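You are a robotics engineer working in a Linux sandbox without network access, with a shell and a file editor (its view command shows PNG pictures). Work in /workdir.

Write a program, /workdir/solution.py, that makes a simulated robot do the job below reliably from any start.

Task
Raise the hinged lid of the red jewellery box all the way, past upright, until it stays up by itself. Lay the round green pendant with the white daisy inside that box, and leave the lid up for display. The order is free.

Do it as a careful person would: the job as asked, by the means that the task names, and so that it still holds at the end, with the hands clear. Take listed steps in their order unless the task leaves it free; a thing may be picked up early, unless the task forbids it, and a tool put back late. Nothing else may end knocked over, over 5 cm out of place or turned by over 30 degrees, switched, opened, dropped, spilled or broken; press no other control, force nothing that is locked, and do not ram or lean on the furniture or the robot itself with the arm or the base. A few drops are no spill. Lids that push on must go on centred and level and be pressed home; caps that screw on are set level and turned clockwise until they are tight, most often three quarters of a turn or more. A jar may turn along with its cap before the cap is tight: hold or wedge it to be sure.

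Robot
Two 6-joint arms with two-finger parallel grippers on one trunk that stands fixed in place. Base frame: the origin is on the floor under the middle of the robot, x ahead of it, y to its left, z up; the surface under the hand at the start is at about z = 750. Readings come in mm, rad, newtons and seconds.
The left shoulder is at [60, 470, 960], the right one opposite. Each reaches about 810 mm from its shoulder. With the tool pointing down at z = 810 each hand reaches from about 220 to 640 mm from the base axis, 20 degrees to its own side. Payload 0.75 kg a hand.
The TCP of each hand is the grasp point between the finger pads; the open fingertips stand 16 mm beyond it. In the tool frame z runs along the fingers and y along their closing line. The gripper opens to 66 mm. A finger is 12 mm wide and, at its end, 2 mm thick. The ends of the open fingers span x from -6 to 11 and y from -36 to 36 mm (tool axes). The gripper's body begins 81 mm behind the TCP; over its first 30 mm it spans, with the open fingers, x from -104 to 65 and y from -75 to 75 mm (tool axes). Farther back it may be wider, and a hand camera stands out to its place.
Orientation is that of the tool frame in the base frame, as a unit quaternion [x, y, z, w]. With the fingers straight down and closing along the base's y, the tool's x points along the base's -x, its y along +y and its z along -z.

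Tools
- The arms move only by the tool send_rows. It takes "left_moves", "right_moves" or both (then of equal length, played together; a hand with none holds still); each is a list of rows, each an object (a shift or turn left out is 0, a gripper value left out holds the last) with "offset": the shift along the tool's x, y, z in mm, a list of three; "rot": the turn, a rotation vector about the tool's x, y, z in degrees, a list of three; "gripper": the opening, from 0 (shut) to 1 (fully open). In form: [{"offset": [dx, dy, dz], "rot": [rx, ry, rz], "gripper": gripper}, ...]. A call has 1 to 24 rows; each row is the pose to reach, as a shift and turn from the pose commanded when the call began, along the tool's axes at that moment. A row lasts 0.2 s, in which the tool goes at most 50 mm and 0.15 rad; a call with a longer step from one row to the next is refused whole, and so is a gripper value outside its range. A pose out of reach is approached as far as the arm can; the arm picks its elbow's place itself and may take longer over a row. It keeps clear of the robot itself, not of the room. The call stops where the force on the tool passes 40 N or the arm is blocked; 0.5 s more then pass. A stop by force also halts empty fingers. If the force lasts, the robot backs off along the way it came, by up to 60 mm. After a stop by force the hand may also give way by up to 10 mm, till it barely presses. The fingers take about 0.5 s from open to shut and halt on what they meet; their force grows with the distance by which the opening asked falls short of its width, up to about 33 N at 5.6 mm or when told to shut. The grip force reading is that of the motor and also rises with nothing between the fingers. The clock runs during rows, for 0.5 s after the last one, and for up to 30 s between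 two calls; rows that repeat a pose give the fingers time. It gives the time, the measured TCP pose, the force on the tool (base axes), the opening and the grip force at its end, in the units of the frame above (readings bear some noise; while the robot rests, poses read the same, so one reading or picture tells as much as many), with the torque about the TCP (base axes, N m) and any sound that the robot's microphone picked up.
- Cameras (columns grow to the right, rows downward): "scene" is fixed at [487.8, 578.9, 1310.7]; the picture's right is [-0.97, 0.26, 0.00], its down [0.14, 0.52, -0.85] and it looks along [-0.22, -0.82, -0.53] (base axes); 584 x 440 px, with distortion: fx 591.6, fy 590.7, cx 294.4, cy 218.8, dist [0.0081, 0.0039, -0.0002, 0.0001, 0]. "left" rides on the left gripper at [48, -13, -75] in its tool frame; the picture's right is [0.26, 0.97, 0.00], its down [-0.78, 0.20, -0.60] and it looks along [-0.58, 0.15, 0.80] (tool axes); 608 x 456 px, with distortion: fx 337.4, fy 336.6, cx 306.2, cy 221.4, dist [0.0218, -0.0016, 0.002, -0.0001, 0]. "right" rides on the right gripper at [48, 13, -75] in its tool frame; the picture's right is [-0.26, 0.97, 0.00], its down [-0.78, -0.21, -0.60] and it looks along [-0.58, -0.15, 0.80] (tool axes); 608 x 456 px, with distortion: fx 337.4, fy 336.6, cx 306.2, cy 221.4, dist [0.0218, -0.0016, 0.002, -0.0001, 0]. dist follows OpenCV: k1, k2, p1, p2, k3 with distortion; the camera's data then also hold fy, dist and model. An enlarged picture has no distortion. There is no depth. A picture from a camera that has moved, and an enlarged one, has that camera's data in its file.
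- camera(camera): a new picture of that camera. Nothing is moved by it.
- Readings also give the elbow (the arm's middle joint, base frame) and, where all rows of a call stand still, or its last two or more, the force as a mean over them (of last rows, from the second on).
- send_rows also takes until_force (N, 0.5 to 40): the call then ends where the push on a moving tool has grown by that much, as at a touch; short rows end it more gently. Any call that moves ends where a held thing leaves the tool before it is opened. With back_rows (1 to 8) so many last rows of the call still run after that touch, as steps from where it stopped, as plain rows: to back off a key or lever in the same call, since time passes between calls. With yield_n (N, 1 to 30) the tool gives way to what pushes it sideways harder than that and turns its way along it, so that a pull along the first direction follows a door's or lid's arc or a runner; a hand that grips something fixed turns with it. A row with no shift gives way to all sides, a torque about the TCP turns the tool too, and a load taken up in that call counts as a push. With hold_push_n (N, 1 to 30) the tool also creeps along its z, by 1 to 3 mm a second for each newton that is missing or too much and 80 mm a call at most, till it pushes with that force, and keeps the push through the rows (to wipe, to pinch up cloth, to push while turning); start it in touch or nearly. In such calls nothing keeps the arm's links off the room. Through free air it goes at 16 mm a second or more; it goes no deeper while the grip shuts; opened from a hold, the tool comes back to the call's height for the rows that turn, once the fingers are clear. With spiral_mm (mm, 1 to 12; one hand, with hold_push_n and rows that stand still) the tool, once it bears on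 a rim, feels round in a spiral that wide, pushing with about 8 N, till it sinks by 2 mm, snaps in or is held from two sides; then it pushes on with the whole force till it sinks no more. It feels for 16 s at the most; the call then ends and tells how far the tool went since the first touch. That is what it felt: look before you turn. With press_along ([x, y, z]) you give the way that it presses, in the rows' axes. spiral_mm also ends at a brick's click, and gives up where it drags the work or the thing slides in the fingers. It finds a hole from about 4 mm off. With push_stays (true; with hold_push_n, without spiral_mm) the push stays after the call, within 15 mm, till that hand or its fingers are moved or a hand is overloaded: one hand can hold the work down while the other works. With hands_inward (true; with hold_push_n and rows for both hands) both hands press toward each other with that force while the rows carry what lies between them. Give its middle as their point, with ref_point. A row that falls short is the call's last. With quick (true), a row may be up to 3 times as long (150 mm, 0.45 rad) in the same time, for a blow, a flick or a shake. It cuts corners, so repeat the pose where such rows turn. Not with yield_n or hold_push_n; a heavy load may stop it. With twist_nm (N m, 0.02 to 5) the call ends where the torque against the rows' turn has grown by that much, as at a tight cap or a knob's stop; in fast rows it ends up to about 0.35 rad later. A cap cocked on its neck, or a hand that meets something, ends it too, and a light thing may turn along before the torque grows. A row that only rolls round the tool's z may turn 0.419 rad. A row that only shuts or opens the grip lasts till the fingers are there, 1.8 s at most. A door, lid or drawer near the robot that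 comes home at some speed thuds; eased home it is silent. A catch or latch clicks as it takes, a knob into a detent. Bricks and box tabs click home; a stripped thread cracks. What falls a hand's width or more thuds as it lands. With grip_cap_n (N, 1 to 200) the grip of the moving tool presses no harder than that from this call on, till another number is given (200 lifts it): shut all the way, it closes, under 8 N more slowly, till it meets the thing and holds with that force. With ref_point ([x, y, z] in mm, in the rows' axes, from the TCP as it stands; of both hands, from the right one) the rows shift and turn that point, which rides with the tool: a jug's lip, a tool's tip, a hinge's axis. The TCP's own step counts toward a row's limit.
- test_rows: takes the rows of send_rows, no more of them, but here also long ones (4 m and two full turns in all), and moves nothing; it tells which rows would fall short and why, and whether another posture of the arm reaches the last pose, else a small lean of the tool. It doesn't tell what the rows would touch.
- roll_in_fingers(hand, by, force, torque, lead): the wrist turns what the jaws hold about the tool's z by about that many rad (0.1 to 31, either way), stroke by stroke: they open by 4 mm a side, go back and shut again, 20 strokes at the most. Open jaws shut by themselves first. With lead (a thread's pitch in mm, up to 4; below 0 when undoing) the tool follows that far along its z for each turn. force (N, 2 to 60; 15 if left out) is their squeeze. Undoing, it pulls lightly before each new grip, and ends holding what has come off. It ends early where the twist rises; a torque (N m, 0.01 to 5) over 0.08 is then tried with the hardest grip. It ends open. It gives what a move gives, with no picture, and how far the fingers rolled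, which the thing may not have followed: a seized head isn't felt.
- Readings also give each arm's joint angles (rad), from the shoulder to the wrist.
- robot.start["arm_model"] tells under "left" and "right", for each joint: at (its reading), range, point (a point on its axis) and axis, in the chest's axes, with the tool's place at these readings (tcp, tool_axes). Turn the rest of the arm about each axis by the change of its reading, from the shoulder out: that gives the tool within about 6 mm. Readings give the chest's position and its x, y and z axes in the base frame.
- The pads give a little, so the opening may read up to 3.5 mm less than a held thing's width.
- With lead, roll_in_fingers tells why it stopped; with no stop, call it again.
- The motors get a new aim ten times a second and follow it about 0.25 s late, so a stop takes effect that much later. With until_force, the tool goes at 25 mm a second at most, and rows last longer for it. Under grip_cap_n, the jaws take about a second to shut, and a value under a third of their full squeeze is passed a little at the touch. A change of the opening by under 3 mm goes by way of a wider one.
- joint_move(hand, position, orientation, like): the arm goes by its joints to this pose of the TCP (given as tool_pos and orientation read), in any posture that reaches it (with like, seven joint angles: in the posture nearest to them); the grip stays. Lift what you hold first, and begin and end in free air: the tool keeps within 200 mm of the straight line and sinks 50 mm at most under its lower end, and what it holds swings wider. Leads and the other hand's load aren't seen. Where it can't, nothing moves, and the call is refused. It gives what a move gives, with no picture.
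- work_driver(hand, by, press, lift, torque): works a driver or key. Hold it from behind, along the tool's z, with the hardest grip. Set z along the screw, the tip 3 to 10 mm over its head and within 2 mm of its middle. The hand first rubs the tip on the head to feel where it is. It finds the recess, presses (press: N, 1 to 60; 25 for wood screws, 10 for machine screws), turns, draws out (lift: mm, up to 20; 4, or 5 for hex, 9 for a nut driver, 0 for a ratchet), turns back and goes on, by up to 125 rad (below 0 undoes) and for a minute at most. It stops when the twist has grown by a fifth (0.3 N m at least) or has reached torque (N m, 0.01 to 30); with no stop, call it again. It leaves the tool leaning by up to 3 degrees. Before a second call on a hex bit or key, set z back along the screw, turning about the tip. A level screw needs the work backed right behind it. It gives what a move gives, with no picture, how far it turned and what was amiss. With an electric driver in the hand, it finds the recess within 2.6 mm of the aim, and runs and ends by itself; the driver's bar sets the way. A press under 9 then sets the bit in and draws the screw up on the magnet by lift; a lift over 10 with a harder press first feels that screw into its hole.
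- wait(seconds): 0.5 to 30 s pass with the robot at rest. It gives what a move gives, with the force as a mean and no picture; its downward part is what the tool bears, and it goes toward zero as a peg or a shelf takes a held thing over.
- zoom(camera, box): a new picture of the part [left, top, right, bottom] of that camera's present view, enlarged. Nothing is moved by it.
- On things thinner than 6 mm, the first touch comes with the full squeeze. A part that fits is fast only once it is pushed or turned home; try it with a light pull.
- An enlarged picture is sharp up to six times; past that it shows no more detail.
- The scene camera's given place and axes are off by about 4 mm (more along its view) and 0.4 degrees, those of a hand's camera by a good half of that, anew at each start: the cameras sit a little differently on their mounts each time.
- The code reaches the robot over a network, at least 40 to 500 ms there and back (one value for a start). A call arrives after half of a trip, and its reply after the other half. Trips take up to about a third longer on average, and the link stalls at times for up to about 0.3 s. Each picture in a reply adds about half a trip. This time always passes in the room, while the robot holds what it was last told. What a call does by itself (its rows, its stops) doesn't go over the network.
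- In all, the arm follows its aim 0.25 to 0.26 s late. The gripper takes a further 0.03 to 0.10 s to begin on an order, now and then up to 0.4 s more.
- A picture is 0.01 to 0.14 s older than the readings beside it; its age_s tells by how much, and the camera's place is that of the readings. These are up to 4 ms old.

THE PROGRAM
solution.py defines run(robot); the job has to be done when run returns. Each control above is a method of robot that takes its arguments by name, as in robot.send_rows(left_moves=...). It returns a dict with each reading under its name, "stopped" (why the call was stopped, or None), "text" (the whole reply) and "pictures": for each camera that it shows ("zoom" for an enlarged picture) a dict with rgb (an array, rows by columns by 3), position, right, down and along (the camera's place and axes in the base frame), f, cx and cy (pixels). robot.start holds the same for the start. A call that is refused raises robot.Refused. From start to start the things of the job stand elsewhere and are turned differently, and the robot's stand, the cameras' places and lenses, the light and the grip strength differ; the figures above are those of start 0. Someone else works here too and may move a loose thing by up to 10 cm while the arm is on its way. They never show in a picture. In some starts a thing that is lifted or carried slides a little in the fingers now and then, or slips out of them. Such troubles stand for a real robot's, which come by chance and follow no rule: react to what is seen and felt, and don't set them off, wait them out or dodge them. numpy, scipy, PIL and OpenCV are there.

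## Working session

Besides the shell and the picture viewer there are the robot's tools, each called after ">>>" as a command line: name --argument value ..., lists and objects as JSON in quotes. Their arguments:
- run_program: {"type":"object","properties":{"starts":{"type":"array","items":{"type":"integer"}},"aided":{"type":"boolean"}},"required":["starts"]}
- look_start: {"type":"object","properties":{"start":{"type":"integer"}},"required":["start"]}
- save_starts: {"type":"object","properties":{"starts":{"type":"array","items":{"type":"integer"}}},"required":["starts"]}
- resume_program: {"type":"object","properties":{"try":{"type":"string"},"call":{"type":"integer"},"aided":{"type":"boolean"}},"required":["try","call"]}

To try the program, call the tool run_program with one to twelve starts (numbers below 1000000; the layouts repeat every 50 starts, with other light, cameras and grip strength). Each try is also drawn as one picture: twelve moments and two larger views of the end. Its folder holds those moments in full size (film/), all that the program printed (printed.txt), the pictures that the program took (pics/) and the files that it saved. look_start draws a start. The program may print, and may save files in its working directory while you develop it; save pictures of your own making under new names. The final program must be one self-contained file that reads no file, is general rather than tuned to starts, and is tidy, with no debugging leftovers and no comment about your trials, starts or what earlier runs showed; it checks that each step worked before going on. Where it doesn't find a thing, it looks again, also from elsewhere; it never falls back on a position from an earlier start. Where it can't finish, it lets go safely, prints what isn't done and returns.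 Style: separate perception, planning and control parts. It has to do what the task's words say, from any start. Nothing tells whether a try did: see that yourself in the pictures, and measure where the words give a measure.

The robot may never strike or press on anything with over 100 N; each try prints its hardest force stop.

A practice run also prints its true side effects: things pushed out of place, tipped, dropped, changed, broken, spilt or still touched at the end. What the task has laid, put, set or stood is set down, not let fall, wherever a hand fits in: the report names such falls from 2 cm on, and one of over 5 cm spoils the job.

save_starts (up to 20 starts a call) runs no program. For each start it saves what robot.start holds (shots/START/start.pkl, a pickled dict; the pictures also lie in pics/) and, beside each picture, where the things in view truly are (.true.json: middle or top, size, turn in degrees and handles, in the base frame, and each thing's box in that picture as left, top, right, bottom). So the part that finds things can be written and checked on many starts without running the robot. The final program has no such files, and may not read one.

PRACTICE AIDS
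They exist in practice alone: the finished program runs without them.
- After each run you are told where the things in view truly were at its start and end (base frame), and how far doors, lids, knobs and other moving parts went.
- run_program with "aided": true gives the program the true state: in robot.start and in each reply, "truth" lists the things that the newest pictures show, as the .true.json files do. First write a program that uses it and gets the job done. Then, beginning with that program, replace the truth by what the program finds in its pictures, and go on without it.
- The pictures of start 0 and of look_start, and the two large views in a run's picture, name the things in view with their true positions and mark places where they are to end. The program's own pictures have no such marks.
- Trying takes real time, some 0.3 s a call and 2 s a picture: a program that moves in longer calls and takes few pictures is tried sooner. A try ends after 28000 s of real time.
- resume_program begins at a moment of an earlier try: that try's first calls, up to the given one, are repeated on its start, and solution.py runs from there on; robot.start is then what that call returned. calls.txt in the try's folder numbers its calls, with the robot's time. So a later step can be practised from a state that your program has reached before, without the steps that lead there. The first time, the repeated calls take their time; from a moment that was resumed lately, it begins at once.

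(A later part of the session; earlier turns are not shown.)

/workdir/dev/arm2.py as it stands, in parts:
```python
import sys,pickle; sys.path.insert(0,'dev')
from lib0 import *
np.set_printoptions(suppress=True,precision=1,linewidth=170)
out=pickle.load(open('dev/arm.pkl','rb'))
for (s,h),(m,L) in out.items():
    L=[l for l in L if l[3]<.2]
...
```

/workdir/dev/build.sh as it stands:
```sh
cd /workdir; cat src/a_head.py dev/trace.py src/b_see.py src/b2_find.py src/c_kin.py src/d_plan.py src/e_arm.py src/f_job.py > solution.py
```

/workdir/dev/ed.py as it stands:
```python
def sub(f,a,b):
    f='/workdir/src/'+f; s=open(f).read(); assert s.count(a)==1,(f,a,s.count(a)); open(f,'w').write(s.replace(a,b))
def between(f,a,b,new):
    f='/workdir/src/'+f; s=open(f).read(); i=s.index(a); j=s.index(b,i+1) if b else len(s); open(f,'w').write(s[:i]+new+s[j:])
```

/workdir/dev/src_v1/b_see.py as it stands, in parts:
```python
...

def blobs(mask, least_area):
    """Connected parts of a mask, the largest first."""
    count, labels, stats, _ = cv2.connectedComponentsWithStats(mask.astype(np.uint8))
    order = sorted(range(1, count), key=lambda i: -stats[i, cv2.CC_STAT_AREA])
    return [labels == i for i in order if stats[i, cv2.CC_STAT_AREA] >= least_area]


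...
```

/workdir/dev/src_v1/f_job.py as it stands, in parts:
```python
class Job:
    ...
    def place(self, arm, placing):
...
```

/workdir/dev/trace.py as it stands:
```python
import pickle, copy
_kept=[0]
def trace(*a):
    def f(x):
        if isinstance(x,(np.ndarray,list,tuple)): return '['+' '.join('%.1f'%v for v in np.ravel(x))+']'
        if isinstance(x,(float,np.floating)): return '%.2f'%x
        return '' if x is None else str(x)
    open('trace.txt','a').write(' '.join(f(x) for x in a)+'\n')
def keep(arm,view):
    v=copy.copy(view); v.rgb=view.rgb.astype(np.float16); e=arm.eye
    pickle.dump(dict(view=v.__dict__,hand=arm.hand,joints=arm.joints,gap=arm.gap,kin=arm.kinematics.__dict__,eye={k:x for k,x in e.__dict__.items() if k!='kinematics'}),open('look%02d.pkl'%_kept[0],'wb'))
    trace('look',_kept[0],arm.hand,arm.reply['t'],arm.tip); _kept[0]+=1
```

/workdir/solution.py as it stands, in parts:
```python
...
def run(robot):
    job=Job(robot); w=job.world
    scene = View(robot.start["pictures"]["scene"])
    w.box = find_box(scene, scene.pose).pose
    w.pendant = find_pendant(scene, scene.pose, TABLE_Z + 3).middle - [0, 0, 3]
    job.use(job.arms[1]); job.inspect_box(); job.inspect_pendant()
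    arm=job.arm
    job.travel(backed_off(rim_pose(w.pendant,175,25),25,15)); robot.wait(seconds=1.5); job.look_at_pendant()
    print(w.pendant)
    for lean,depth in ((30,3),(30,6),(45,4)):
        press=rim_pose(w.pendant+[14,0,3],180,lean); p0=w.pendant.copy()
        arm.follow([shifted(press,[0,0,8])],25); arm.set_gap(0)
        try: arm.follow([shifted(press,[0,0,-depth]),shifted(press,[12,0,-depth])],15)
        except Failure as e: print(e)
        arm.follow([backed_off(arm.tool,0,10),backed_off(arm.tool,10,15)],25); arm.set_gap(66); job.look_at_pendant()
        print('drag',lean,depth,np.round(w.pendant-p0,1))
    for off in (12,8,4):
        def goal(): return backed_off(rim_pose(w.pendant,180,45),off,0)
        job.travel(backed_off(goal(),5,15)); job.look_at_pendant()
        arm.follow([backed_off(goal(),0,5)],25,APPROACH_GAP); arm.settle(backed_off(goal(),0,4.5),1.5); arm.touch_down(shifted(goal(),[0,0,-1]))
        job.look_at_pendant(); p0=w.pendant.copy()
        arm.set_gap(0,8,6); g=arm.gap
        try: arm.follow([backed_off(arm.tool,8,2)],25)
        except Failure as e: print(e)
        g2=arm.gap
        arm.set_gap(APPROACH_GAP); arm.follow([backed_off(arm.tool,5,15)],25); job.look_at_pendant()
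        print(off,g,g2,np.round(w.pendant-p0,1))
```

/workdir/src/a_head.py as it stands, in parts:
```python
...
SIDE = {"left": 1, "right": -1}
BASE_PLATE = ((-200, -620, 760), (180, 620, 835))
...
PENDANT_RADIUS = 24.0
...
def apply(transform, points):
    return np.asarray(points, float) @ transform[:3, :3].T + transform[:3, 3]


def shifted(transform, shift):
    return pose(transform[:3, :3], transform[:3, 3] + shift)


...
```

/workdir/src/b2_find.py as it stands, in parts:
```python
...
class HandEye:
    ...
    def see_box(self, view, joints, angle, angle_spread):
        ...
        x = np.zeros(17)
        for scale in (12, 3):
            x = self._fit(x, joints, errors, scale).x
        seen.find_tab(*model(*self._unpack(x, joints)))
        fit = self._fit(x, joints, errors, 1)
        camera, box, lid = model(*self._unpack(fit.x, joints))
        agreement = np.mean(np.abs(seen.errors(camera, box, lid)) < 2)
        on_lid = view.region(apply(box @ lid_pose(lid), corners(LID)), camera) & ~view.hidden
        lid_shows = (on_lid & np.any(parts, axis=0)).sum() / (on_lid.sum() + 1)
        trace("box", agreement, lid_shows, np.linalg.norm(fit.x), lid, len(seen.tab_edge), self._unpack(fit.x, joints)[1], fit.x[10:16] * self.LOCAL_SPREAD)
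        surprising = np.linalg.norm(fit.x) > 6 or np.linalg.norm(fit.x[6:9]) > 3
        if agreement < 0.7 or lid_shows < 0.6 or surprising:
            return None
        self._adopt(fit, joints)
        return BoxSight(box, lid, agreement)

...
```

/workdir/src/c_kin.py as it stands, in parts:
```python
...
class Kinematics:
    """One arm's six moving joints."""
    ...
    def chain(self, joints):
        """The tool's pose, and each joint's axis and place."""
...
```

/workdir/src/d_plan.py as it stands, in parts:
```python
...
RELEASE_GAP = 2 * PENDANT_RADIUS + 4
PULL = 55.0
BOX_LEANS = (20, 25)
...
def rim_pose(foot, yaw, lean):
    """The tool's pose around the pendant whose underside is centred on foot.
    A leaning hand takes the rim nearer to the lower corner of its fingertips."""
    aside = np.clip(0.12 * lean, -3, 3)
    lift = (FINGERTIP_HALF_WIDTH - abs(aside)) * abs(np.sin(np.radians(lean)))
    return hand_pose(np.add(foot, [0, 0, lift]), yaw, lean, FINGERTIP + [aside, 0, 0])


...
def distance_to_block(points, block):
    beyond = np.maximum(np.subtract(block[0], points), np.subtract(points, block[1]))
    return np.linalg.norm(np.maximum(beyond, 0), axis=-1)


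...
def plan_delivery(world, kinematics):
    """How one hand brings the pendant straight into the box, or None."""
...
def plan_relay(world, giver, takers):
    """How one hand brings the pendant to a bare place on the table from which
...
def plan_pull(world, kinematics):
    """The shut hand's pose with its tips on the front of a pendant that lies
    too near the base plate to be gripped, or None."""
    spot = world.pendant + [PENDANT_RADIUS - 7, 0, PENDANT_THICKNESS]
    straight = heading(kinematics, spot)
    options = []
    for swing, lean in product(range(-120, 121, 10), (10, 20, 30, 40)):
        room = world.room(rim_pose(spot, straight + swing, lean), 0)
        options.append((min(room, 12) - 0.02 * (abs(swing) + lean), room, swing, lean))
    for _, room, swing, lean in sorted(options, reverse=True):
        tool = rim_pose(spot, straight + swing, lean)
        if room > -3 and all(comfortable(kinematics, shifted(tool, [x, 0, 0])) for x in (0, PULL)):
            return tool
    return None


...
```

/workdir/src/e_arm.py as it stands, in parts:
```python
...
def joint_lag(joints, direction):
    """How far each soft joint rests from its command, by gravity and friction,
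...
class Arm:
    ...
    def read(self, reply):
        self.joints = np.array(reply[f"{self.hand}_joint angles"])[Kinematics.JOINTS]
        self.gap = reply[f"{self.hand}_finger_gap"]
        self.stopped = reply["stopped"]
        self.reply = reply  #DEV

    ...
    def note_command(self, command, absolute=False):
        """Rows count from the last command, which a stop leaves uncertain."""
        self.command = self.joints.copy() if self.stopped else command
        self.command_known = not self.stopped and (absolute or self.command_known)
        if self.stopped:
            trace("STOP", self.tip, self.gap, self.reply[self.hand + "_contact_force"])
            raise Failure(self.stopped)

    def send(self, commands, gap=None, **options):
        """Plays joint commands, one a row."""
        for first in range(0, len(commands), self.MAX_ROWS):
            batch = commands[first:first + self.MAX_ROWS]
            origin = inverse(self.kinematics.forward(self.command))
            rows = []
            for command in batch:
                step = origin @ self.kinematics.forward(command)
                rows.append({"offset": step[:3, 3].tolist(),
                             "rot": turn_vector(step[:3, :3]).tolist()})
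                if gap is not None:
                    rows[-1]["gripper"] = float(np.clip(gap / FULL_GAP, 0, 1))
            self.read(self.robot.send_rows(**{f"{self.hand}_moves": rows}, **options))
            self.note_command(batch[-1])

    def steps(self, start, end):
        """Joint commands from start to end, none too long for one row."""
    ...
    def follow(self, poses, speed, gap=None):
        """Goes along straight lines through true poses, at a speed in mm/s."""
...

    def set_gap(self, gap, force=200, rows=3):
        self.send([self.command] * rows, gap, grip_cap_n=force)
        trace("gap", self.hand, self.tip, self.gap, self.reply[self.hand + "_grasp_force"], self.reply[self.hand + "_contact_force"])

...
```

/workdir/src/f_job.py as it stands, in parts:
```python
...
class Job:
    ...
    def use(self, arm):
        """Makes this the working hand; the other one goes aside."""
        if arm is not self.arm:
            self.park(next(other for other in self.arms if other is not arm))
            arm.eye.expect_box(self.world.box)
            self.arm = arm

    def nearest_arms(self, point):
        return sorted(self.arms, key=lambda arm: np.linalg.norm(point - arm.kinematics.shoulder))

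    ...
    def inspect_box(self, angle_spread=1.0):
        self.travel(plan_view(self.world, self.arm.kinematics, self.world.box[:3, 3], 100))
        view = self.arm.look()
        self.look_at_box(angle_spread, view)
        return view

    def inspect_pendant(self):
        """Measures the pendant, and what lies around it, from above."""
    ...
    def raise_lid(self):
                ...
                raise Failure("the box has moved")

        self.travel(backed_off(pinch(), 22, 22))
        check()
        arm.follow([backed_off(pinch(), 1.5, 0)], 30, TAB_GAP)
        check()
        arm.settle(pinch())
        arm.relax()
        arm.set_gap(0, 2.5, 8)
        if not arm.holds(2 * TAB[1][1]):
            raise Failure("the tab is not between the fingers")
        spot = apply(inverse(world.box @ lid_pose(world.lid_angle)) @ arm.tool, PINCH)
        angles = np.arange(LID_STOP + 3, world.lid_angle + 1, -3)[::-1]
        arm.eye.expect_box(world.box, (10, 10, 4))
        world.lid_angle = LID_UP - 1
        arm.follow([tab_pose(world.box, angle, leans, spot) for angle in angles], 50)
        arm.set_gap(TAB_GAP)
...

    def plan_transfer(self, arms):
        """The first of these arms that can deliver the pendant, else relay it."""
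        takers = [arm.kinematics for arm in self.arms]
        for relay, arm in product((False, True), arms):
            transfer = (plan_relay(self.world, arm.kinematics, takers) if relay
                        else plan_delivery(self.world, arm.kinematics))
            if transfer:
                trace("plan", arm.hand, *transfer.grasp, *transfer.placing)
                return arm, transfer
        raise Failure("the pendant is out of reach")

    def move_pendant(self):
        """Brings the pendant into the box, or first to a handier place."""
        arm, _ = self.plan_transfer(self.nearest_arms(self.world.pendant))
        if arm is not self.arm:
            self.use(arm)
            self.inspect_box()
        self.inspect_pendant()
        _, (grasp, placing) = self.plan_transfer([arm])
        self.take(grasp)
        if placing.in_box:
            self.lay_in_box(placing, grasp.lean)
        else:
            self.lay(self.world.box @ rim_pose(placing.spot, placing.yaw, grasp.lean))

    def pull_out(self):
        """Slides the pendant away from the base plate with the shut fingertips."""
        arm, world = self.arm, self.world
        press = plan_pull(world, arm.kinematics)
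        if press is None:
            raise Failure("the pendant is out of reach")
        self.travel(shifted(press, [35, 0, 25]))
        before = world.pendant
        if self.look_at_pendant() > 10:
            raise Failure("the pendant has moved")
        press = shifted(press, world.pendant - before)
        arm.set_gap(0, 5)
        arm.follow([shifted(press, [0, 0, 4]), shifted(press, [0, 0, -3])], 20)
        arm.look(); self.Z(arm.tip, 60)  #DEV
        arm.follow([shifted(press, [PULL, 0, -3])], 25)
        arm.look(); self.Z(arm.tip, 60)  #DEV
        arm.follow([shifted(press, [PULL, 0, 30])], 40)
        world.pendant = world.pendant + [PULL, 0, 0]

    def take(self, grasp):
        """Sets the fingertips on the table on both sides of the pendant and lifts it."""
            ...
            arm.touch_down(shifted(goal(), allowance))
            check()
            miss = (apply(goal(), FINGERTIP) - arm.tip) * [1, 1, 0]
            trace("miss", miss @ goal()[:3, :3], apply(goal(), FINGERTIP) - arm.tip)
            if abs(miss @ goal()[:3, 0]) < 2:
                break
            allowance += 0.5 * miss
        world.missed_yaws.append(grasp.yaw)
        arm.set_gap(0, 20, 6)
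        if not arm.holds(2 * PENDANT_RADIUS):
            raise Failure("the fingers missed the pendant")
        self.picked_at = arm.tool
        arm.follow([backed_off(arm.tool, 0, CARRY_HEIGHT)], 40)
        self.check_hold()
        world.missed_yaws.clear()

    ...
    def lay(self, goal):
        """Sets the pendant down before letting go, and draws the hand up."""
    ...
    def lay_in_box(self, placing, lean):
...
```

```bash
cd /workdir && cut -c1-110 runs/012_start15/trace.txt | tail -34 | grep -v ^look; grep -h -A1 -E "^miss" runs/008_start{0,1,32}/trace.txt | cut -c1-100;  grep -h -B2 -E "^laid" runs/008_start{0,1,32}/trace.txt | cut -c1-120; ls runs/012_start15/*.pkl | tail -3
```

```text
follow right [243.2 -18.0 770.9] [-1.5 -2.3 -2.0 -0.7 0.8 0.2] 66.20 [16.5 19.9 -8.2] 559.40
pendant 1.00 0.23 [230.0 -20.0 753.5] [-0.2 -0.0 0.3 -2.0 1.2 6.8 391.0 115.2 0.2 750.5] [-0.0 0.0 -0.1 -0.0 0
follow right [237.4 -18.7 759.7] [-1.4 -1.1 -0.7 -0.6 0.5 0.2] 59.00 [-0.7 -2.6 4.0] 557.22
settle right [235.1 -20.2 757.4] [0.7 0.2 1.2 0.1 -0.1 -0.2]
follow right [236.8 -17.8 754.3] [-0.9 -2.1 -3.3 -0.1 0.3 0.1] 59.40 [1.2 -0.8 7.8] 559.69
relax right [236.8 -17.8 754.3] [10.4 13.5 -3.4]
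pendant 1.00 0.38 [229.9 -19.7 753.5] [-0.2 -0.0 0.3 -2.0 1.1 6.8 391.0 115.2 0.2 750.5] [0.0 -0.0 0.1 -0.0 -0
gap right [237.8 -17.4 755.4] 0.00 0.00 [2.5 0.5 -2.6]
follow right [247.7 -17.1 758.1] [-1.7 -0.2 -0.9 -0.4 0.6 0.1] 0.00 [-15.4 -19.5 4.5] 563.06
gap right [248.4 -17.5 758.2] 58.80 0.10 [-14.5 -19.5 5.2]
follow right [255.0 -16.2 776.1] [-1.4 -1.2 -3.0 -0.5 0.8 -0.1] 58.80 [1.0 2.9 -7.2] 566.46
pendant 1.00 0.11 [214.8 -16.8 753.5] [-0.2 -0.0 0.3 -2.1 1.1 6.8 391.0 115.2 0.2 750.5] [-0.0 -0.0 -0.0 0.0 -
follow right [222.8 -16.7 771.1] [-1.0 0.0 -2.2 -0.6 0.5 -0.1] 65.90 [14.6 20.5 -7.7] 550.16
pendant 1.00 0.40 [214.0 -16.3 753.5] [-0.1 -0.0 0.3 -2.1 1.1 6.8 390.9 115.2 0.2 750.5] [-0.0 0.0 -0.2 -0.1 0
follow right [218.2 -16.5 760.4] [-2.2 0.2 -1.5 -0.4 0.4 -0.1] 59.00 [3.7 4.8 3.1] 548.93
settle right [215.9 -15.5 757.1] [0.0 -0.7 1.3 -0.2 0.2 -0.1]
settle right [214.1 -15.4 761.4] [1.8 -0.9 -2.9 -0.2 -0.0 -0.1]
settle right [216.4 -15.3 759.7] [-0.4 -1.0 -1.2 0.0 0.6 -0.2]
settle right [216.4 -18.1 756.8] [-0.5 1.7 1.7 0.4 0.1 -0.0]
settle right [218.5 -14.0 762.0] [-2.6 -2.2 -3.5 -0.7 0.1 0.2]
follow right [219.0 -15.3 754.2] [-3.0 -0.9 -3.3 -0.3 0.6 0.2] 59.00 [10.0 11.2 6.6] 550.33
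relax right [219.5 -15.3 753.8] [-4.7 -6.8 -0.6]
pendant 1.00 0.67 [213.9 -16.0 753.4] [-0.1 -0.0 0.4 -2.1 1.1 6.8 390.9 115.2 0.2 750.4] [0.0 -0.0 0.0 -0.0 -0
gap right [220.4 -14.7 755.0] 0.00 7.70 [5.8 6.8 -3.1]
follow right [230.0 -13.7 757.6] [-1.4 -0.9 -0.8 -0.5 0.6 -0.1] 0.00 [-14.4 -18.4 4.0] 554.09
gap right [230.3 -14.2 757.5] 59.10 0.10 [-14.0 -18.6 5.0]
follow right [235.7 -12.8 774.6] [-0.3 -1.4 -2.2 -0.3 0.5 -0.1] 59.10 [-2.5 -1.9 -7.7] 556.99
pendant 1.00 0.32 [195.9 -10.2 753.4] [-0.1 -0.0 0.3 -2.1 1.1 6.8 390.9 115.2 0.2 750.4] [-0.0 0.0 0.0 -0.0 -0
miss [1.1 2.3 -0.4] [-2.6 -0.3 -0.5]
gap right [302.2 -193.1 752.7] 47.40 17.50 [1.2 3.2 0.2]
--
miss [-0.5 0.3 0.0] [0.1 0.6 0.1]
gap right [339.6 -155.9 751.1] 46.90 19.20 [1.9 0.9 -0.1]
--
miss [1.3 0.2 -0.5] [-0.4 1.3 -0.2]
gap left [306.1 -109.5 751.5] 46.60 19.50 [6.8 -14.3 0.1]
--
miss [-0.4 -0.5 0.1] [-0.2 -0.6 0.0]
gap left [368.2 130.6 751.5] 47.00 17.40 [-1.9 1.6 -0.5]
--
miss [-2.2 2.3 0.8] [-2.9 -1.4 -0.1]
follow right [212.6 -195.1 758.3] [-2.6 -2.7 -2.5 -0.5 0.6 -0.1] 59.10 [7.7 8.6 -9.8] 331.61
--
miss [-0.9 0.4 0.3] [-1.1 -0.0 -0.1]
gap right [211.6 -199.1 750.5] 47.20 18.90 [-0.6 -1.2 0.3]
follow right [461.6 29.0 756.9] [-0.4 -0.5 -3.1 -0.1 0.0 0.3] 47.40 [1.6 1.8 6.6] 571.42
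relax right [461.4 29.2 756.9] [0.8 1.1 -3.4]
laid [-0.1 -0.7 -1.1 -0.1 0.0 0.0]
--
follow left [456.3 60.1 757.0] [-0.4 0.3 -3.3 0.2 0.2 -0.1] 47.00 [0.8 -0.7 6.6] 498.75
relax left [456.6 59.2 757.3] [7.7 -9.6 -1.8]
laid [-0.7 1.1 -1.6 0.4 0.3 0.1]
--
follow right [403.1 25.2 755.6] [0.5 -0.0 -2.3 -0.2 0.2 -0.1] 47.20 [-5.4 -5.9 7.1] 534.13
relax right [404.1 24.5 755.6] [7.0 9.3 -2.9]
laid [-0.5 0.7 -0.3 -0.3 0.2 0.1]
runs/012_start15/look12.pkl
runs/012_start15/look13.pkl
runs/012_start15/look14.pkl
```

```bash
cd /workdir && python3 - <<'E'
exec(open('dev/ed.py').read())
sub('e_arm.py','''        """Plays joint commands, one a row."""
''','''        """Plays joint commands, one a row, and lets the arm come to rest."""
        j0, c0 = self.joints.copy(), self.command.copy()  #DEV
        commands = commands + commands[-1:] * 2
''')
sub('e_arm.py','''            self.note_command(batch[-1])
''','''            self.note_command(batch[-1])
        lagdata(self, j0, c0, commands)  #DEV
''')
sub('e_arm.py','def set_gap(self, gap, force=200, rows=3):','def set_gap(self, gap, force=200, rows=1):')
open('dev/trace.py','a').write('''
import sys
def lagdata(arm,j0,c0,commands):
    pickle.dump(dict(hand=arm.hand,j0=j0,c0=c0,commands=np.array(commands),j=arm.joints,known=arm.command_known,who=(sys._getframe(2).f_code.co_name,sys._getframe(3).f_code.co_name)),open('lag.pkl','ab'))
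''')
between('f_job.py','''        arm.set_gap(0, 5)''','''        world.pendant = world.pendant + [PULL''','''        arm.set_gap(0)
        arm.follow([shifted(press, shift) for shift in
                    ([0, 0, 5], [0, 0, -4.5], [PULL, 0, -4.5], [PULL, 0, 25])], 20)
''')
sub('d_plan.py','PENDANT_RADIUS - 7, 0','PENDANT_RADIUS - 10, 0')
sub('d_plan.py','PULL = 55.0','PULL = 65.0')
sub('f_job.py','arm.set_gap(0, 2.5, 8)','arm.set_gap(0, 2.5, 6)')
sub('f_job.py','arm.set_gap(0, 20, 6)','arm.set_gap(0, 20, 4)')
between('f_job.py','    def plan_transfer','    def pull_out','''    def plan_transfer(self, arms):
        """The first of these arms that can deliver the pendant, else relay it."""
        takers = [arm.kinematics for arm in self.arms]
        for relay, arm in product((False, True), arms):
            transfer = (plan_relay(self.world, arm.kinematics, takers) if relay
                        else plan_delivery(self.world, arm.kinematics))
            if transfer:
                trace("plan", arm.hand, *transfer.grasp, *transfer.placing)
                return arm, transfer
        return arms[0], None

    def move_pendant(self):
        """Brings the pendant into the box, or first to a handier place."""
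        world = self.world
        arm, _ = self.plan_transfer(self.nearest_arms(world.pendant))
        if arm is not self.arm:
            self.use(arm)
            self.inspect_box()
        self.inspect_pendant()
        _, transfer = self.plan_transfer([arm])
        if transfer is None:
            self.pull_out()
            return
        grasp, placing = transfer
        self.take(grasp)
        if placing.in_box:
            self.lay_in_box(placing, grasp.lean)
        else:
            self.lay(world.box @ rim_pose(placing.spot, placing.yaw, grasp.lean))

''')
sub('d_plan.py','''    spot = world.pendant + [PENDANT_RADIUS - 10''','''    if distance_to_block(world.pendant, BASE_PLATE) > PULL:
        return None
    spot = world.pendant + [PENDANT_RADIUS - 10''')
sub('b2_find.py','''        lid_shows = (on_lid & np.any(parts, axis=0)).sum() / (on_lid.sum() + 1)
''','''        lid_shows = (on_lid & hull_of(np.any(parts, axis=0))).sum() / (on_lid.sum() + 1)
''')
sub('b2_find.py','lid_shows < 0.6','lid_shows < 0.7')
sub('b_see.py','def blobs(','''def hull_of(mask):
    hull = cv2.convexHull(np.column_stack(np.nonzero(mask)[::-1]))
    return cv2.fillConvexPoly(np.zeros(mask.shape, np.uint8), hull, 1) > 0


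def blobs(''')
E
sh dev/build.sh
cat > dev/sum.sh <<'E'
for d in runs/$1_*; do echo "== $d"; grep -E "^(FAIL|STOP|miss|laid|confirm|plan|leans|state)" $d/trace.txt | cut -c1-110; done
E
```

```text
(no output)
```

>>> run_program --starts '[15,3,24,23]'

```text
start 15: the program ran to its end; ended at 117 s after 58 calls; force stops 0; side effects: none; picture: runs/013_start15/film.png
truly, at the start (base frame, mm): red jewellery box lid middle [389.0, 120.0, 788.0], turned to -0.0 degrees (shut 0.0, open 105.0); daisy pendant middle [216.0, -24.0, 751.0], turned 159.0 degrees; red jewellery box inside top [390.0, 120.0, 755.0], turned -90.0 degrees; flat paint brush middle [405.0, 335.0, 754.0], turned -98.0 degrees; half-painted pendant middle [450.0, -1.0, 751.0], turned -90.0 degrees; red jewellery box middle [390.0, 120.0, 767.0], turned -90.0 degrees; resin brush middle [438.0, 335.0, 753.0], turned -94.0 degrees; green paint jar middle [518.0, -70.0, 768.0], turned -98.0 degrees; fine paint brush middle [486.0, -120.0, 753.0], turned 117.0 degrees; green paint jar lid middle [502.0, -97.0, 755.0], turned -90.0 degrees; mixing dish middle [540.0, 300.0, 763.0], turned -60.0 degrees; blue paint jar lid middle [525.0, -275.0, 785.0], turned -80.0 degrees; yellow pendant middle [480.0, 560.0, 805.0], turned -90.0 degrees; banding wheel middle [480.0, 560.0, 798.0], turned to -0.0 degrees (shut 0.0, open 360.0)
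truly, at the end (base frame, mm): red jewellery box lid middle [470.0, 117.0, 833.0], turned to 104.0 degrees (shut 0.0, open 105.0); daisy pendant middle [412.0, 111.0, 756.0], turned -66.0 degrees; red jewellery box inside top [403.0, 117.0, 755.0], turned -90.0 degrees; flat paint brush middle [405.0, 335.0, 754.0], turned -98.0 degrees; wooden liner brush middle [415.0, -345.0, 753.0], turned 103.0 degrees; sponge middle [430.0, -500.0, 766.0]; resin brush middle [438.0, 335.0, 753.0], turned -94.0 degrees; cotton bud middle [485.0, -360.0, 752.0], turned 70.0 degrees; cotton bud middle [508.0, -385.0, 752.0], turned 81.0 degrees; necklace middle [522.0, -462.0, 752.0], turned -90.0 degrees; blue paint jar lid middle [525.0, -275.0, 785.0], turned -80.0 degrees; blue paint jar middle [525.0, -275.0, 768.0], turned -80.0 degrees; mixing dish middle [540.0, 300.0, 763.0], turned -60.0 degrees; red jewellery box middle [403.0, 117.0, 767.0], turned -90.0 degrees; water glass middle [600.0, -365.0, 787.0], turned -90.0 degrees; fine paint brush middle [486.0, -120.0, 753.0], turned 117.0 degrees
truly, parts that move: red jewellery box lid turns from 0 (shut) to 105 (open) degrees: -0 at the start, -0 to 104 on the way, 104 at the end; banding wheel turns from 0 (shut) to 360 (open) degrees: -0 at the start, -0 to -0 on the way, -0 at the end
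  return _methods._mean(a, axis=axis, dtype=dtype,
  ret = um.true_divide(
solution.py:430: RuntimeWarning: invalid value encountered in cast
  odd = np.log((colour + 15) / (cv2.medianBlur(np.uint8(colour), 35) + 15.0))
the fingers missed the pendant
done

start 3: the program ran to its end; ended at 137 s after 91 calls; force stops 0; side effects: none; picture: runs/013_start3/film.png
truly, at the start (base frame, mm): red jewellery box lid middle [489.0, -30.0, 788.0], turned to -0.0 degrees (shut 0.0, open 105.0); daisy pendant middle [309.0, -126.0, 751.0], turned -148.0 degrees; red jewellery box inside top [490.0, -30.0, 755.0], turned -90.0 degrees; red jewellery box middle [490.0, -30.0, 767.0], turned -90.0 degrees; half-painted pendant middle [550.0, -152.0, 751.0], turned -90.0 degrees; flat paint brush middle [505.0, 185.0, 754.0], turned -98.0 degrees; resin brush middle [538.0, 185.0, 753.0], turned -94.0 degrees; green paint jar middle [618.0, -220.0, 768.0], turned -98.0 degrees; fine paint brush middle [586.0, -270.0, 753.0], turned 117.0 degrees; green paint jar lid middle [602.0, -247.0, 755.0], turned -90.0 degrees; mixing dish middle [640.0, 150.0, 763.0], turned -60.0 degrees; blue paint jar lid middle [625.0, -425.0, 785.0], turned -80.0 degrees; blue paint jar middle [625.0, -425.0, 768.0], turned -80.0 degrees; red and white earring middle [697.0, -324.0, 751.0], turned 122.0 degrees; yellow pendant middle [580.0, 410.0, 805.0], turned -90.0 degrees; white paint jar lid middle [772.0, -95.0, 785.0], turned -98.0 degrees
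truly, at the end (base frame, mm): red jewellery box lid middle [562.0, -27.0, 833.0], turned to 104.7 degrees (shut 0.0, open 105.0); daisy pendant middle [499.0, -20.0, 756.0], turned -135.0 degrees; red jewellery box inside top [494.0, -28.0, 755.0], turned -89.0 degrees; pencil middle [480.0, 470.0, 754.0], turned -86.0 degrees; yellow pendant middle [580.0, 410.0, 805.0], turned -90.0 degrees; wooden liner brush middle [515.0, -495.0, 753.0], turned 103.0 degrees; banding wheel middle [580.0, 410.0, 798.0], turned to -0.0 degrees (shut 0.0, open 360.0); banding wheel base middle [580.0, 410.0, 768.0], turned -90.0 degrees; flat paint brush middle [505.0, 185.0, 754.0], turned -98.0 degrees; blue paint jar lid middle [625.0, -425.0, 785.0], turned -80.0 degrees; cotton bud middle [585.0, -510.0, 752.0], turned 70.0 degrees; fine paint brush middle [586.0, -270.0, 753.0], turned 117.0 degrees; resin brush middle [538.0, 185.0, 753.0], turned -94.0 degrees; blue paint jar middle [625.0, -425.0, 768.0], turned -80.0 degrees; sponge middle [530.0, -650.0, 766.0]; green paint jar lid middle [602.0, -247.0, 755.0], turned -90.0 degrees
truly, parts that move: red jewellery box lid turns from 0 (shut) to 105 (open) degrees: -0 at the start, -0 to 105 on the way, 104.7 at the end; banding wheel turns from 0 (shut) to 360 (open) degrees: -0 at the start, -0 to -0 on the way, -0 at the end
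stopped in row 8 (right hand): the held thing left the tool; the commanded pose is now the measured one
the pendant has moved
stopped in row 8 (right hand): the held thing left the tool; the commanded pose is now the measured one
done

start 24: the program ran to its end; ended at 128 s after 66 calls; force stops 0; side effects: none; picture: runs/013_start24/film.png
truly, at the start (base frame, mm): red jewellery box lid middle [489.0, 70.0, 788.0], turned to -0.0 degrees (shut 0.0, open 105.0); daisy pendant middle [299.0, -166.0, 751.0], turned -3.0 degrees; red jewellery box inside top [490.0, 70.0, 755.0], turned -90.0 degrees; flat paint brush middle [505.0, 285.0, 754.0], turned -98.0 degrees; resin brush middle [538.0, 285.0, 753.0], turned -94.0 degrees; red jewellery box middle [490.0, 70.0, 767.0], turned -90.0 degrees; mixing dish middle [640.0, 250.0, 763.0], turned -60.0 degrees; yellow pendant middle [580.0, 510.0, 805.0], turned -90.0 degrees; banding wheel middle [580.0, 510.0, 798.0], turned to -0.0 degrees (shut 0.0, open 360.0); banding wheel base middle [580.0, 510.0, 768.0], turned -90.0 degrees; half-painted pendant middle [550.0, -52.0, 751.0], turned -90.0 degrees; square pendant blank middle [700.0, 360.0, 752.0], turned -84.0 degrees; pencil middle [480.0, 570.0, 754.0], turned -86.0 degrees; orange paint jar lid middle [764.0, 153.0, 785.0], turned -124.0 degrees
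truly, at the end (base frame, mm): red jewellery box lid middle [558.0, 65.0, 834.0], turned to 100.9 degrees (shut 0.0, open 105.0); daisy pendant middle [501.0, 60.0, 756.0], turned 33.0 degrees; red jewellery box inside top [494.0, 66.0, 755.0], turned -90.0 degrees; wooden liner brush middle [515.0, -395.0, 753.0], turned 103.0 degrees; flat paint brush middle [505.0, 285.0, 754.0], turned -98.0 degrees; resin brush middle [538.0, 285.0, 753.0], turned -94.0 degrees; sponge middle [530.0, -550.0, 766.0]; cotton bud middle [585.0, -410.0, 752.0], turned 70.0 degrees; cotton bud middle [608.0, -435.0, 752.0], turned 81.0 degrees; blue paint jar lid middle [625.0, -325.0, 785.0], turned -80.0 degrees; blue paint jar middle [625.0, -325.0, 768.0], turned -80.0 degrees; necklace middle [622.0, -512.0, 752.0], turned -90.0 degrees; mixing dish middle [640.0, 250.0, 763.0], turned -60.0 degrees; fine paint brush middle [586.0, -170.0, 753.0], turned 117.0 degrees; red jewellery box middle [494.0, 66.0, 767.0], turned -90.0 degrees
truly, parts that move: red jewellery box lid turns from 0 (shut) to 105 (open) degrees: -0 at the start, -0 to 105 on the way, 100.9 at the end; banding wheel turns from 0 (shut) to 360 (open) degrees: -0 at the start, -0 to -0 on the way, -0 at the end
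done

start 23: the program ran to its end; ended at 109 s after 48 calls; force stops 0; side effects: daisy pendant was let fall 4 cm into its place; picture: runs/013_start23/film.png
truly, at the start (base frame, mm): red jewellery box lid middle [389.0, 70.0, 788.0], turned to -0.0 degrees (shut 0.0, open 105.0); daisy pendant middle [221.0, -42.0, 751.0], turned 60.0 degrees; red jewellery box inside top [390.0, 70.0, 755.0], turned -90.0 degrees; half-painted pendant middle [450.0, -51.0, 751.0], turned -90.0 degrees; red jewellery box middle [390.0, 70.0, 767.0], turned -90.0 degrees; green paint jar middle [518.0, -120.0, 768.0], turned -98.0 degrees; green paint jar lid middle [502.0, -147.0, 755.0], turned -90.0 degrees; fine paint brush middle [486.0, -170.0, 753.0], turned 117.0 degrees; flat paint brush middle [405.0, 285.0, 754.0], turned -98.0 degrees; resin brush middle [438.0, 285.0, 753.0], turned -94.0 degrees; mixing dish middle [540.0, 250.0, 763.0], turned -60.0 degrees; red and white earring middle [597.0, -224.0, 751.0], turned 122.0 degrees; white paint jar lid middle [672.0, 5.0, 785.0], turned -98.0 degrees; yellow pendant middle [480.0, 510.0, 805.0], turned -90.0 degrees; yellow paint jar lid middle [655.0, 78.0, 785.0], turned -68.0 degrees; banding wheel middle [480.0, 510.0, 798.0], turned to -0.0 degrees (shut 0.0, open 360.0)
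truly, at the end (base frame, mm): red jewellery box lid middle [463.0, 67.0, 833.0], turned to 105.0 degrees (shut 0.0, open 105.0); daisy pendant middle [403.0, 69.0, 756.0], turned -57.0 degrees; red jewellery box inside top [395.0, 68.0, 755.0], turned -91.0 degrees; wooden liner brush middle [415.0, -395.0, 753.0], turned 103.0 degrees; flat paint brush middle [405.0, 285.0, 754.0], turned -98.0 degrees; resin brush middle [438.0, 285.0, 753.0], turned -94.0 degrees; sponge middle [430.0, -550.0, 766.0]; cotton bud middle [485.0, -410.0, 752.0], turned 70.0 degrees; blue paint jar lid middle [525.0, -325.0, 785.0], turned -80.0 degrees; cotton bud middle [508.0, -435.0, 752.0], turned 81.0 degrees; blue paint jar middle [525.0, -325.0, 768.0], turned -80.0 degrees; necklace middle [522.0, -512.0, 752.0], turned -90.0 degrees; mixing dish middle [540.0, 250.0, 763.0], turned -60.0 degrees; water glass middle [600.0, -415.0, 787.0], turned -90.0 degrees; fine paint brush middle [486.0, -170.0, 753.0], turned 117.0 degrees; green paint jar lid middle [502.0, -147.0, 755.0], turned -90.0 degrees
truly, parts that move: red jewellery box lid turns from 0 (shut) to 105 (open) degrees: -0 at the start, -0 to 105 on the way, 105 at the end; banding wheel turns from 0 (shut) to 360 (open) degrees: -0 at the start, -0 to -0 on the way, -0 at the end
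stopped in row 12 (right hand): the held thing left the tool; the commanded pose is now the measured one
done
```

```bash
cd /workdir && sh dev/sum.sh 013; grep -B14 -A3 "fingers missed" runs/013_start15/trace.txt | cut -c1-140; grep -E "^box" runs/013_start24/trace.txt | cut -c1-100; cat > dev/lag.py <<'E'
import pickle,sys,glob
exec(''.join(open('src/'+f).read() for f in['a_head.py','e_arm.py']))
np.set_printoptions(precision=2,suppress=True,linewidth=200)
def load(d):
    f=open(d+'/lag.pkl','rb');L=[]
    while 1:
        try:L.append(pickle.load(f))
        except EOFError:return L
if __name__=='__main__':
  for d in sorted(sum((glob.glob(f'runs/{a}_*') for a in sys.argv[1:]),[])):
    L=load(d)
    for h in SIDE:
        R={1:[[] for _ in range(6)],-1:[[] for _ in range(6)]}
        for e in L:
            if e['hand']!=h or not e['known'] or e['who'][1] in('touch_down','pull_out') or e['who'][0]!='follow':continue
            c=e['commands'];lag=e['j']-c[-1];mid=joint_lag(e['j'],0)
            tail=c[-1]-c[max(0,len(c)-6)]
            for j in range(6):
                if abs(tail[j])>np.radians(1.5): s=int(np.sign(tail[j]));R[s][j].append(np.degrees(lag[j]-joint_lag(e['j'],s)[j]))
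        for s in(1,-1):
            if sum(map(len,R[s]))>8: print(d[5:],h[0],'%+d'%s,' '.join('%5.2f~%.2f'%(np.mean(x),np.std(x)) if x else '     -    ' for x in R[s]))
E
python3 dev/lag.py 013
```

```text
== runs/013_start15
leans [30.0 45.0 25.0]
plan left -162.05 20 15.97 [6.0 -4.0 5.0] -40 True
plan left -172.39 20 18.99 [6.0 -4.0 5.0] -40 True
miss [-1.7 -4.0 0.6] [-2.4 3.7 -2.4]
FAIL the fingers missed the pendant
plan left -172.30 20 20.39 [6.0 -4.0 5.0] -40 True
plan left -172.63 20 20.62 [6.0 -4.0 5.0] -40 True
miss [-0.8 -3.9 0.3] [-1.3 3.8 -1.0]
laid [0.1 -0.7 -0.5 -0.0 0.4 -0.2]
confirm [6.7 -3.2 5.0]
== runs/013_start23
leans [30.0 45.0 25.0]
plan right 159.55 20 16.26 [8.0 4.0 5.0] 40 True
plan right 159.18 20 16.83 [8.0 4.0 5.0] 40 True
miss [-0.8 1.2 0.3] [-1.2 -0.8 -0.5]
STOP [403.1 71.9 797.0] 23.80 [7.7 10.4 0.4]
FAIL stopped in row 12 (right hand): the held thing left the tool; the commanded pose is now the measured one
confirm [6.6 -0.3 4.9]
== runs/013_start24
leans [30.0 50.0 50.0]
plan right 49.65 0 57.93 [-200.0 -180.0 0.0] 46.41 False
plan right 52.23 0 41.73 [-200.0 -180.0 0.0] 56.99 False
miss [0.3 0.3 -0.0] [-0.4 -0.0 0.2]
laid [-0.4 -2.2 -1.0 -0.2 0.2 0.1]
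plan left -68.05 20 20.20 [6.0 -8.0 5.0] -40 True
plan left -68.07 20 20.36 [6.0 -4.0 5.0] -40 True
miss [1.7 -1.1 -0.6] [-1.7 1.3 -0.1]
laid [-0.8 0.6 0.1 0.1 0.1 0.2]
confirm [5.3 -3.5 5.0]
== runs/013_start3
leans [30.0 50.0 50.0]
plan right 53.81 20 34.70 [8.0 8.0 5.0] 40 True
plan right 53.01 20 39.65 [8.0 8.0 5.0] 40 True
miss [-0.2 -0.2 0.1] [0.3 0.1 -0.3]
STOP [319.5 -128.1 796.1] 1.10 [-1.8 -0.6 3.2]
FAIL stopped in row 8 (right hand): the held thing left the tool; the commanded pose is now the measured one
plan right 72.96 20 45.41 [8.0 8.0 5.0] 40 True
plan right 72.87 20 46.01 [8.0 8.0 5.0] 40 True
FAIL the pendant has moved
plan right 75.68 20 60.74 [8.0 8.0 5.0] 40 True
plan right 75.64 20 60.93 [8.0 8.0 5.0] 40 True
miss [2.0 -1.4 -0.7] [0.8 -2.4 -0.3]
miss [0.4 0.8 -0.1] [-0.8 -0.2 -0.3]
STOP [335.0 -70.0 791.7] 0.00 [-0.8 -1.4 -1.2]
FAIL stopped in row 8 (right hand): the held thing left the tool; the commanded pose is now the measured one
plan right 35.53 20 52.98 [8.0 8.0 5.0] 40 True
plan right 35.58 20 53.73 [8.0 8.0 5.0] 40 True
miss [0.8 -1.3 -0.3] [0.0 -1.6 -0.7]
laid [-0.9 -0.7 -0.3 0.1 0.1 -0.1]
confirm [4.3 6.5 5.0]
plan left -172.39 20 18.99 [6.0 -4.0 5.0] -40 True
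follow left [213.7 -24.4 774.7] [0.4 1.5 -2.4 0.3 0.2 -0.1] 65.70 [-8.9 19.3 2.7] 533.12
look 5 left 56.70 [213.5 -24.3 774.3]
pendant 1.00 0.71 [216.7 -24.2 754.2] [0.3 0.0 -0.1 -0.7 -0.2 -4.6 403.5 115.8 0.3 751.2] [-0.0 0.0 0.1 -0.1 0.0 -0.0]
follow left [214.3 -26.9 760.2] [0.2 2.2 -2.3 0.6 0.2 0.2] 58.80 [-7.9 17.6 3.8] 534.73
look 6 left 58.90 [213.9 -27.3 760.6]
pendant 1.00 0.60 [217.5 -24.3 754.5] [0.3 -0.0 -0.1 -0.7 -0.2 -4.8 404.0 115.9 0.2 751.5] [-0.0 0.0 -0.0 -0.1 -0.0 0.0]
settle left [215.0 -25.6 758.5] [0.3 1.0 -0.8 0.3 0.1 0.0]
follow left [217.1 -27.1 754.8] [-1.7 2.4 -3.6 0.7 0.3 0.3] 58.80 [-4.7 8.1 5.5] 535.67
relax left [217.6 -28.4 755.8] [-4.6 10.1 -2.1]
look 7 left 63.10 [217.6 -28.4 755.3]
pendant 1.00 0.36 [217.8 -24.4 754.6] [0.2 -0.1 -0.1 -0.7 -0.2 -4.8 404.1 116.0 0.2 751.6] [-0.0 0.0 0.1 -0.0 -0.0 0.0]
miss [-1.7 -4.0 0.6] [-2.4 3.7 -2.4]
gap left [218.8 -28.9 757.6] 0.30 3.40 [-1.6 2.4 -0.7]
FAIL the fingers missed the pendant
follow left [219.7 -30.2 809.4] [-0.9 1.3 0.6 0.0 0.1 0.0] 0.30 [0.0 0.3 -8.8] 540.67
plan left -172.30 20 20.39 [6.0 -4.0 5.0] -40 True
follow left [250.6 26.1 854.6] [-0.8 0.2 0.4 -0.0 -0.1 0.2] 66.00 [8.1 -16.8 -3.6] 473.19
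box 0.94 0.99 2.25 -0.68 84 [0.5 0.2 -0.1 -2.1 0.1 -2.9 491.3 67.0 0.3 750.5] [0.1 -0.1 -0.1 0.0 0.0
box 0.97 1.00 2.33 -0.28 75 [0.4 0.2 -0.2 -2.3 0.5 -3.0 491.5 70.5 -0.2 750.8] [0.1 -0.5 0.1 -0.0 0.
box 0.98 0.99 1.53 -0.01 64 [0.4 0.1 -0.1 -2.1 0.5 -3.0 490.8 71.6 -0.3 750.0] [0.0 -0.3 0.3 0.0 0.2
box 0.99 1.00 1.51 101.42 99 [0.5 0.1 -0.0 -2.1 0.7 -2.7 492.8 66.0 0.2 750.3] [-0.0 0.0 -0.7 -0.0 0
box 0.98 1.00 1.87 101.38 90 [-1.0 -0.1 -0.0 3.7 0.0 0.9 492.1 70.6 0.2 749.7] [0.0 -0.1 0.0 0.0 0.0
box 0.99 1.00 0.95 101.44 101 [0.4 0.1 0.0 -2.1 0.7 -2.7 492.8 66.2 0.3 750.5] [-0.0 0.1 -0.3 -0.1 0
box 0.90 1.00 0.79 101.01 0 [0.5 0.1 0.1 -2.3 0.8 -2.5 492.5 67.7 0.1 749.8] [-0.0 -0.1 0.1 -0.1 0.1
box 0.97 1.00 0.68 101.87 62 [0.5 0.1 0.2 -2.2 0.8 -2.6 492.2 67.4 0.1 749.9] [0.1 0.1 -0.2 -0.1 0.0
013_start15 l +1  0.18~0.00 -0.09~0.12 -0.07~0.17  0.19~0.07 -0.14~0.22 -0.00~0.28
013_start15 l -1 -0.06~0.02  0.19~0.21 -0.02~0.18  0.11~0.48 -0.07~0.13 -0.02~0.15
013_start23 l +1 -0.07~0.00 -0.16~0.05 -0.20~0.24  0.05~0.10  0.06~0.09 -0.01~0.13
013_start23 l -1 -0.26~0.39  0.34~0.08  0.19~0.06  0.14~0.00 -0.40~0.01 -0.25~0.35
013_start23 r +1      -      0.07~0.11  0.30~0.68      -     -0.20~0.25 -0.41~0.00
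013_start23 r -1  0.08~0.22 -0.09~0.18 -0.32~0.30  0.54~0.00      -      0.16~0.23
013_start24 l +1 -0.00~0.00  0.02~0.16 -0.10~0.08  0.03~0.00 -0.16~0.19 -0.24~0.24
013_start24 l -1 -0.20~0.11  0.08~0.13 -0.04~0.32  0.37~0.01 -0.11~0.12 -0.11~0.22
013_start24 r +1      -     -0.15~0.06  0.29~0.02      -      0.09~0.21 -0.09~0.00
013_start24 r -1 -0.12~0.27  0.08~0.18 -0.02~0.16      -      0.03~0.18 -0.11~0.22
013_start3 r +1 -0.16~0.07 -0.02~0.20 -0.14~0.27  0.18~0.20 -0.19~0.31 -0.32~0.54
013_start3 r -1 -0.11~0.13  0.36~0.18 -0.19~0.24  0.13~0.48 -0.14~0.22 -0.10~0.29
```

```bash
cd /workdir && cat > dev/lag2.py <<'E'
import sys;sys.path.insert(0,'dev')
from lag import *
exec(open('src/c_kin.py').read())
st=pickle.load(open(f'shots/0/start.pkl','rb'));K={h:Kinematics(st,h) for h in SIDE}
D=sorted(sum((glob.glob(f'runs/{a}_*') for a in sys.argv[1:]),[]))
rows=[[] for _ in range(6)]
for n,d in enumerate(D):
    for e in load(d):
        if e['who'][0]=='relax' and 'start15' in d: print(np.degrees(e['j']-e['j0']),np.degrees(e['j0']-e['c0']),np.degrees(e['j']-e['commands'][-1]))
        if not e['known'] or e['who'][1] in('touch_down','pull_out') or e['who'][0]!='follow':continue
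        c=e['commands'];lag=np.degrees(e['j']-c[-1]);T,ax,pl=K[e['hand']].chain(e['j'])
        c=np.vstack([e['c0'],c])
        P=[pl[2],pl[4],apply(T,[0,0,-110]),apply(T,[-50,0,-110])]
        for j in range(6):
            x=np.degrees(c[:,j]-c[-1,j])[::-1]
            band=[.5,2.6,1.3,.7,.7,.7][j]
            k=np.argmax(np.abs(x)>band)
            if k==0: continue
            s=-np.sign(x[k])
            if (s*x[:k]).max()>0.03: continue
            tq=[ax[j]@np.cross(p-pl[j],[0,0,-1])/100 for p in P]
            rows[j].append((lag[j],s,np.degrees(joint_lag(e['j'],s))[j],n*2+(e['hand']=='left'),*tq))
for j,use in enumerate(([],[0,1,2],[1,2],[2,3],[2,3],[3])):
    R=np.array(rows[j]);y,s=R[:,0],R[:,1];A=np.column_stack([np.ones(len(y)),s]+[R[:,4+u] for u in use]+([s*np.abs(R[:,6])] if 0<j<5 else []))
    w=np.linalg.lstsq(A,y,rcond=None)[0];r=y-A@w
    r2=r.copy()
    for g in np.unique(R[:,3]):
        for sg in(1,-1):
            m=(R[:,3]==g)&(s==sg)
            if m.any(): r2[m]-=r2[m].mean()
    print(j,len(y),'old %.2f new %.2f per-arm %.2f'%(np.sqrt(np.mean((y-R[:,2])**2)),r.std(),r2.std()),np.round(w,3).tolist())
E
python3 dev/lag2.py 013
```

```text
[ 0.    0.    0.    0.17 -0.06  0.06] [ 0.11  0.12  0.05 -0.08 -0.29  0.46] [0.   1.3  0.4  0.17 0.04 0.06]
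[ 0.    0.   -0.23  0.    0.    0.  ] [ 0.11  0.27  0.5  -0.22  0.25 -0.16] [0.   1.78 0.17 0.   0.1  0.  ]
[ 0.    0.   -0.23  0.    0.11  0.  ] [-0.13  0.44  0.58 -0.28  0.01  0.03] [0.   1.83 0.17 0.   0.21 0.  ]
[ 0.11  0.    0.   -0.4  -0.11  0.46] [ 0.12 -0.14  0.56 -0.25  0.31  0.26] [ 0.11  1.44  0.4  -0.4  -0.01  0.46]
0 73 old 0.16 new 0.16 per-arm 0.14 [-0.036, -0.123]
1 82 old 0.22 new 0.19 per-arm 0.16 [0.007, -0.397, 0.208, 0.026, 0.185, -0.162]
2 76 old 0.31 new 0.29 per-arm 0.27 [0.426, 0.07, 0.057, -0.084, -0.144]
3 72 old 0.26 new 0.24 per-arm 0.23 [0.077, -0.209, 0.166, 0.122, 0.347]
4 88 old 0.26 new 0.25 per-arm 0.22 [0.022, -0.282, -0.243, 0.054, 0.438]
5 76 old 0.32 new 0.30 per-arm 0.28 [-0.089, -0.206, -2.269]
```

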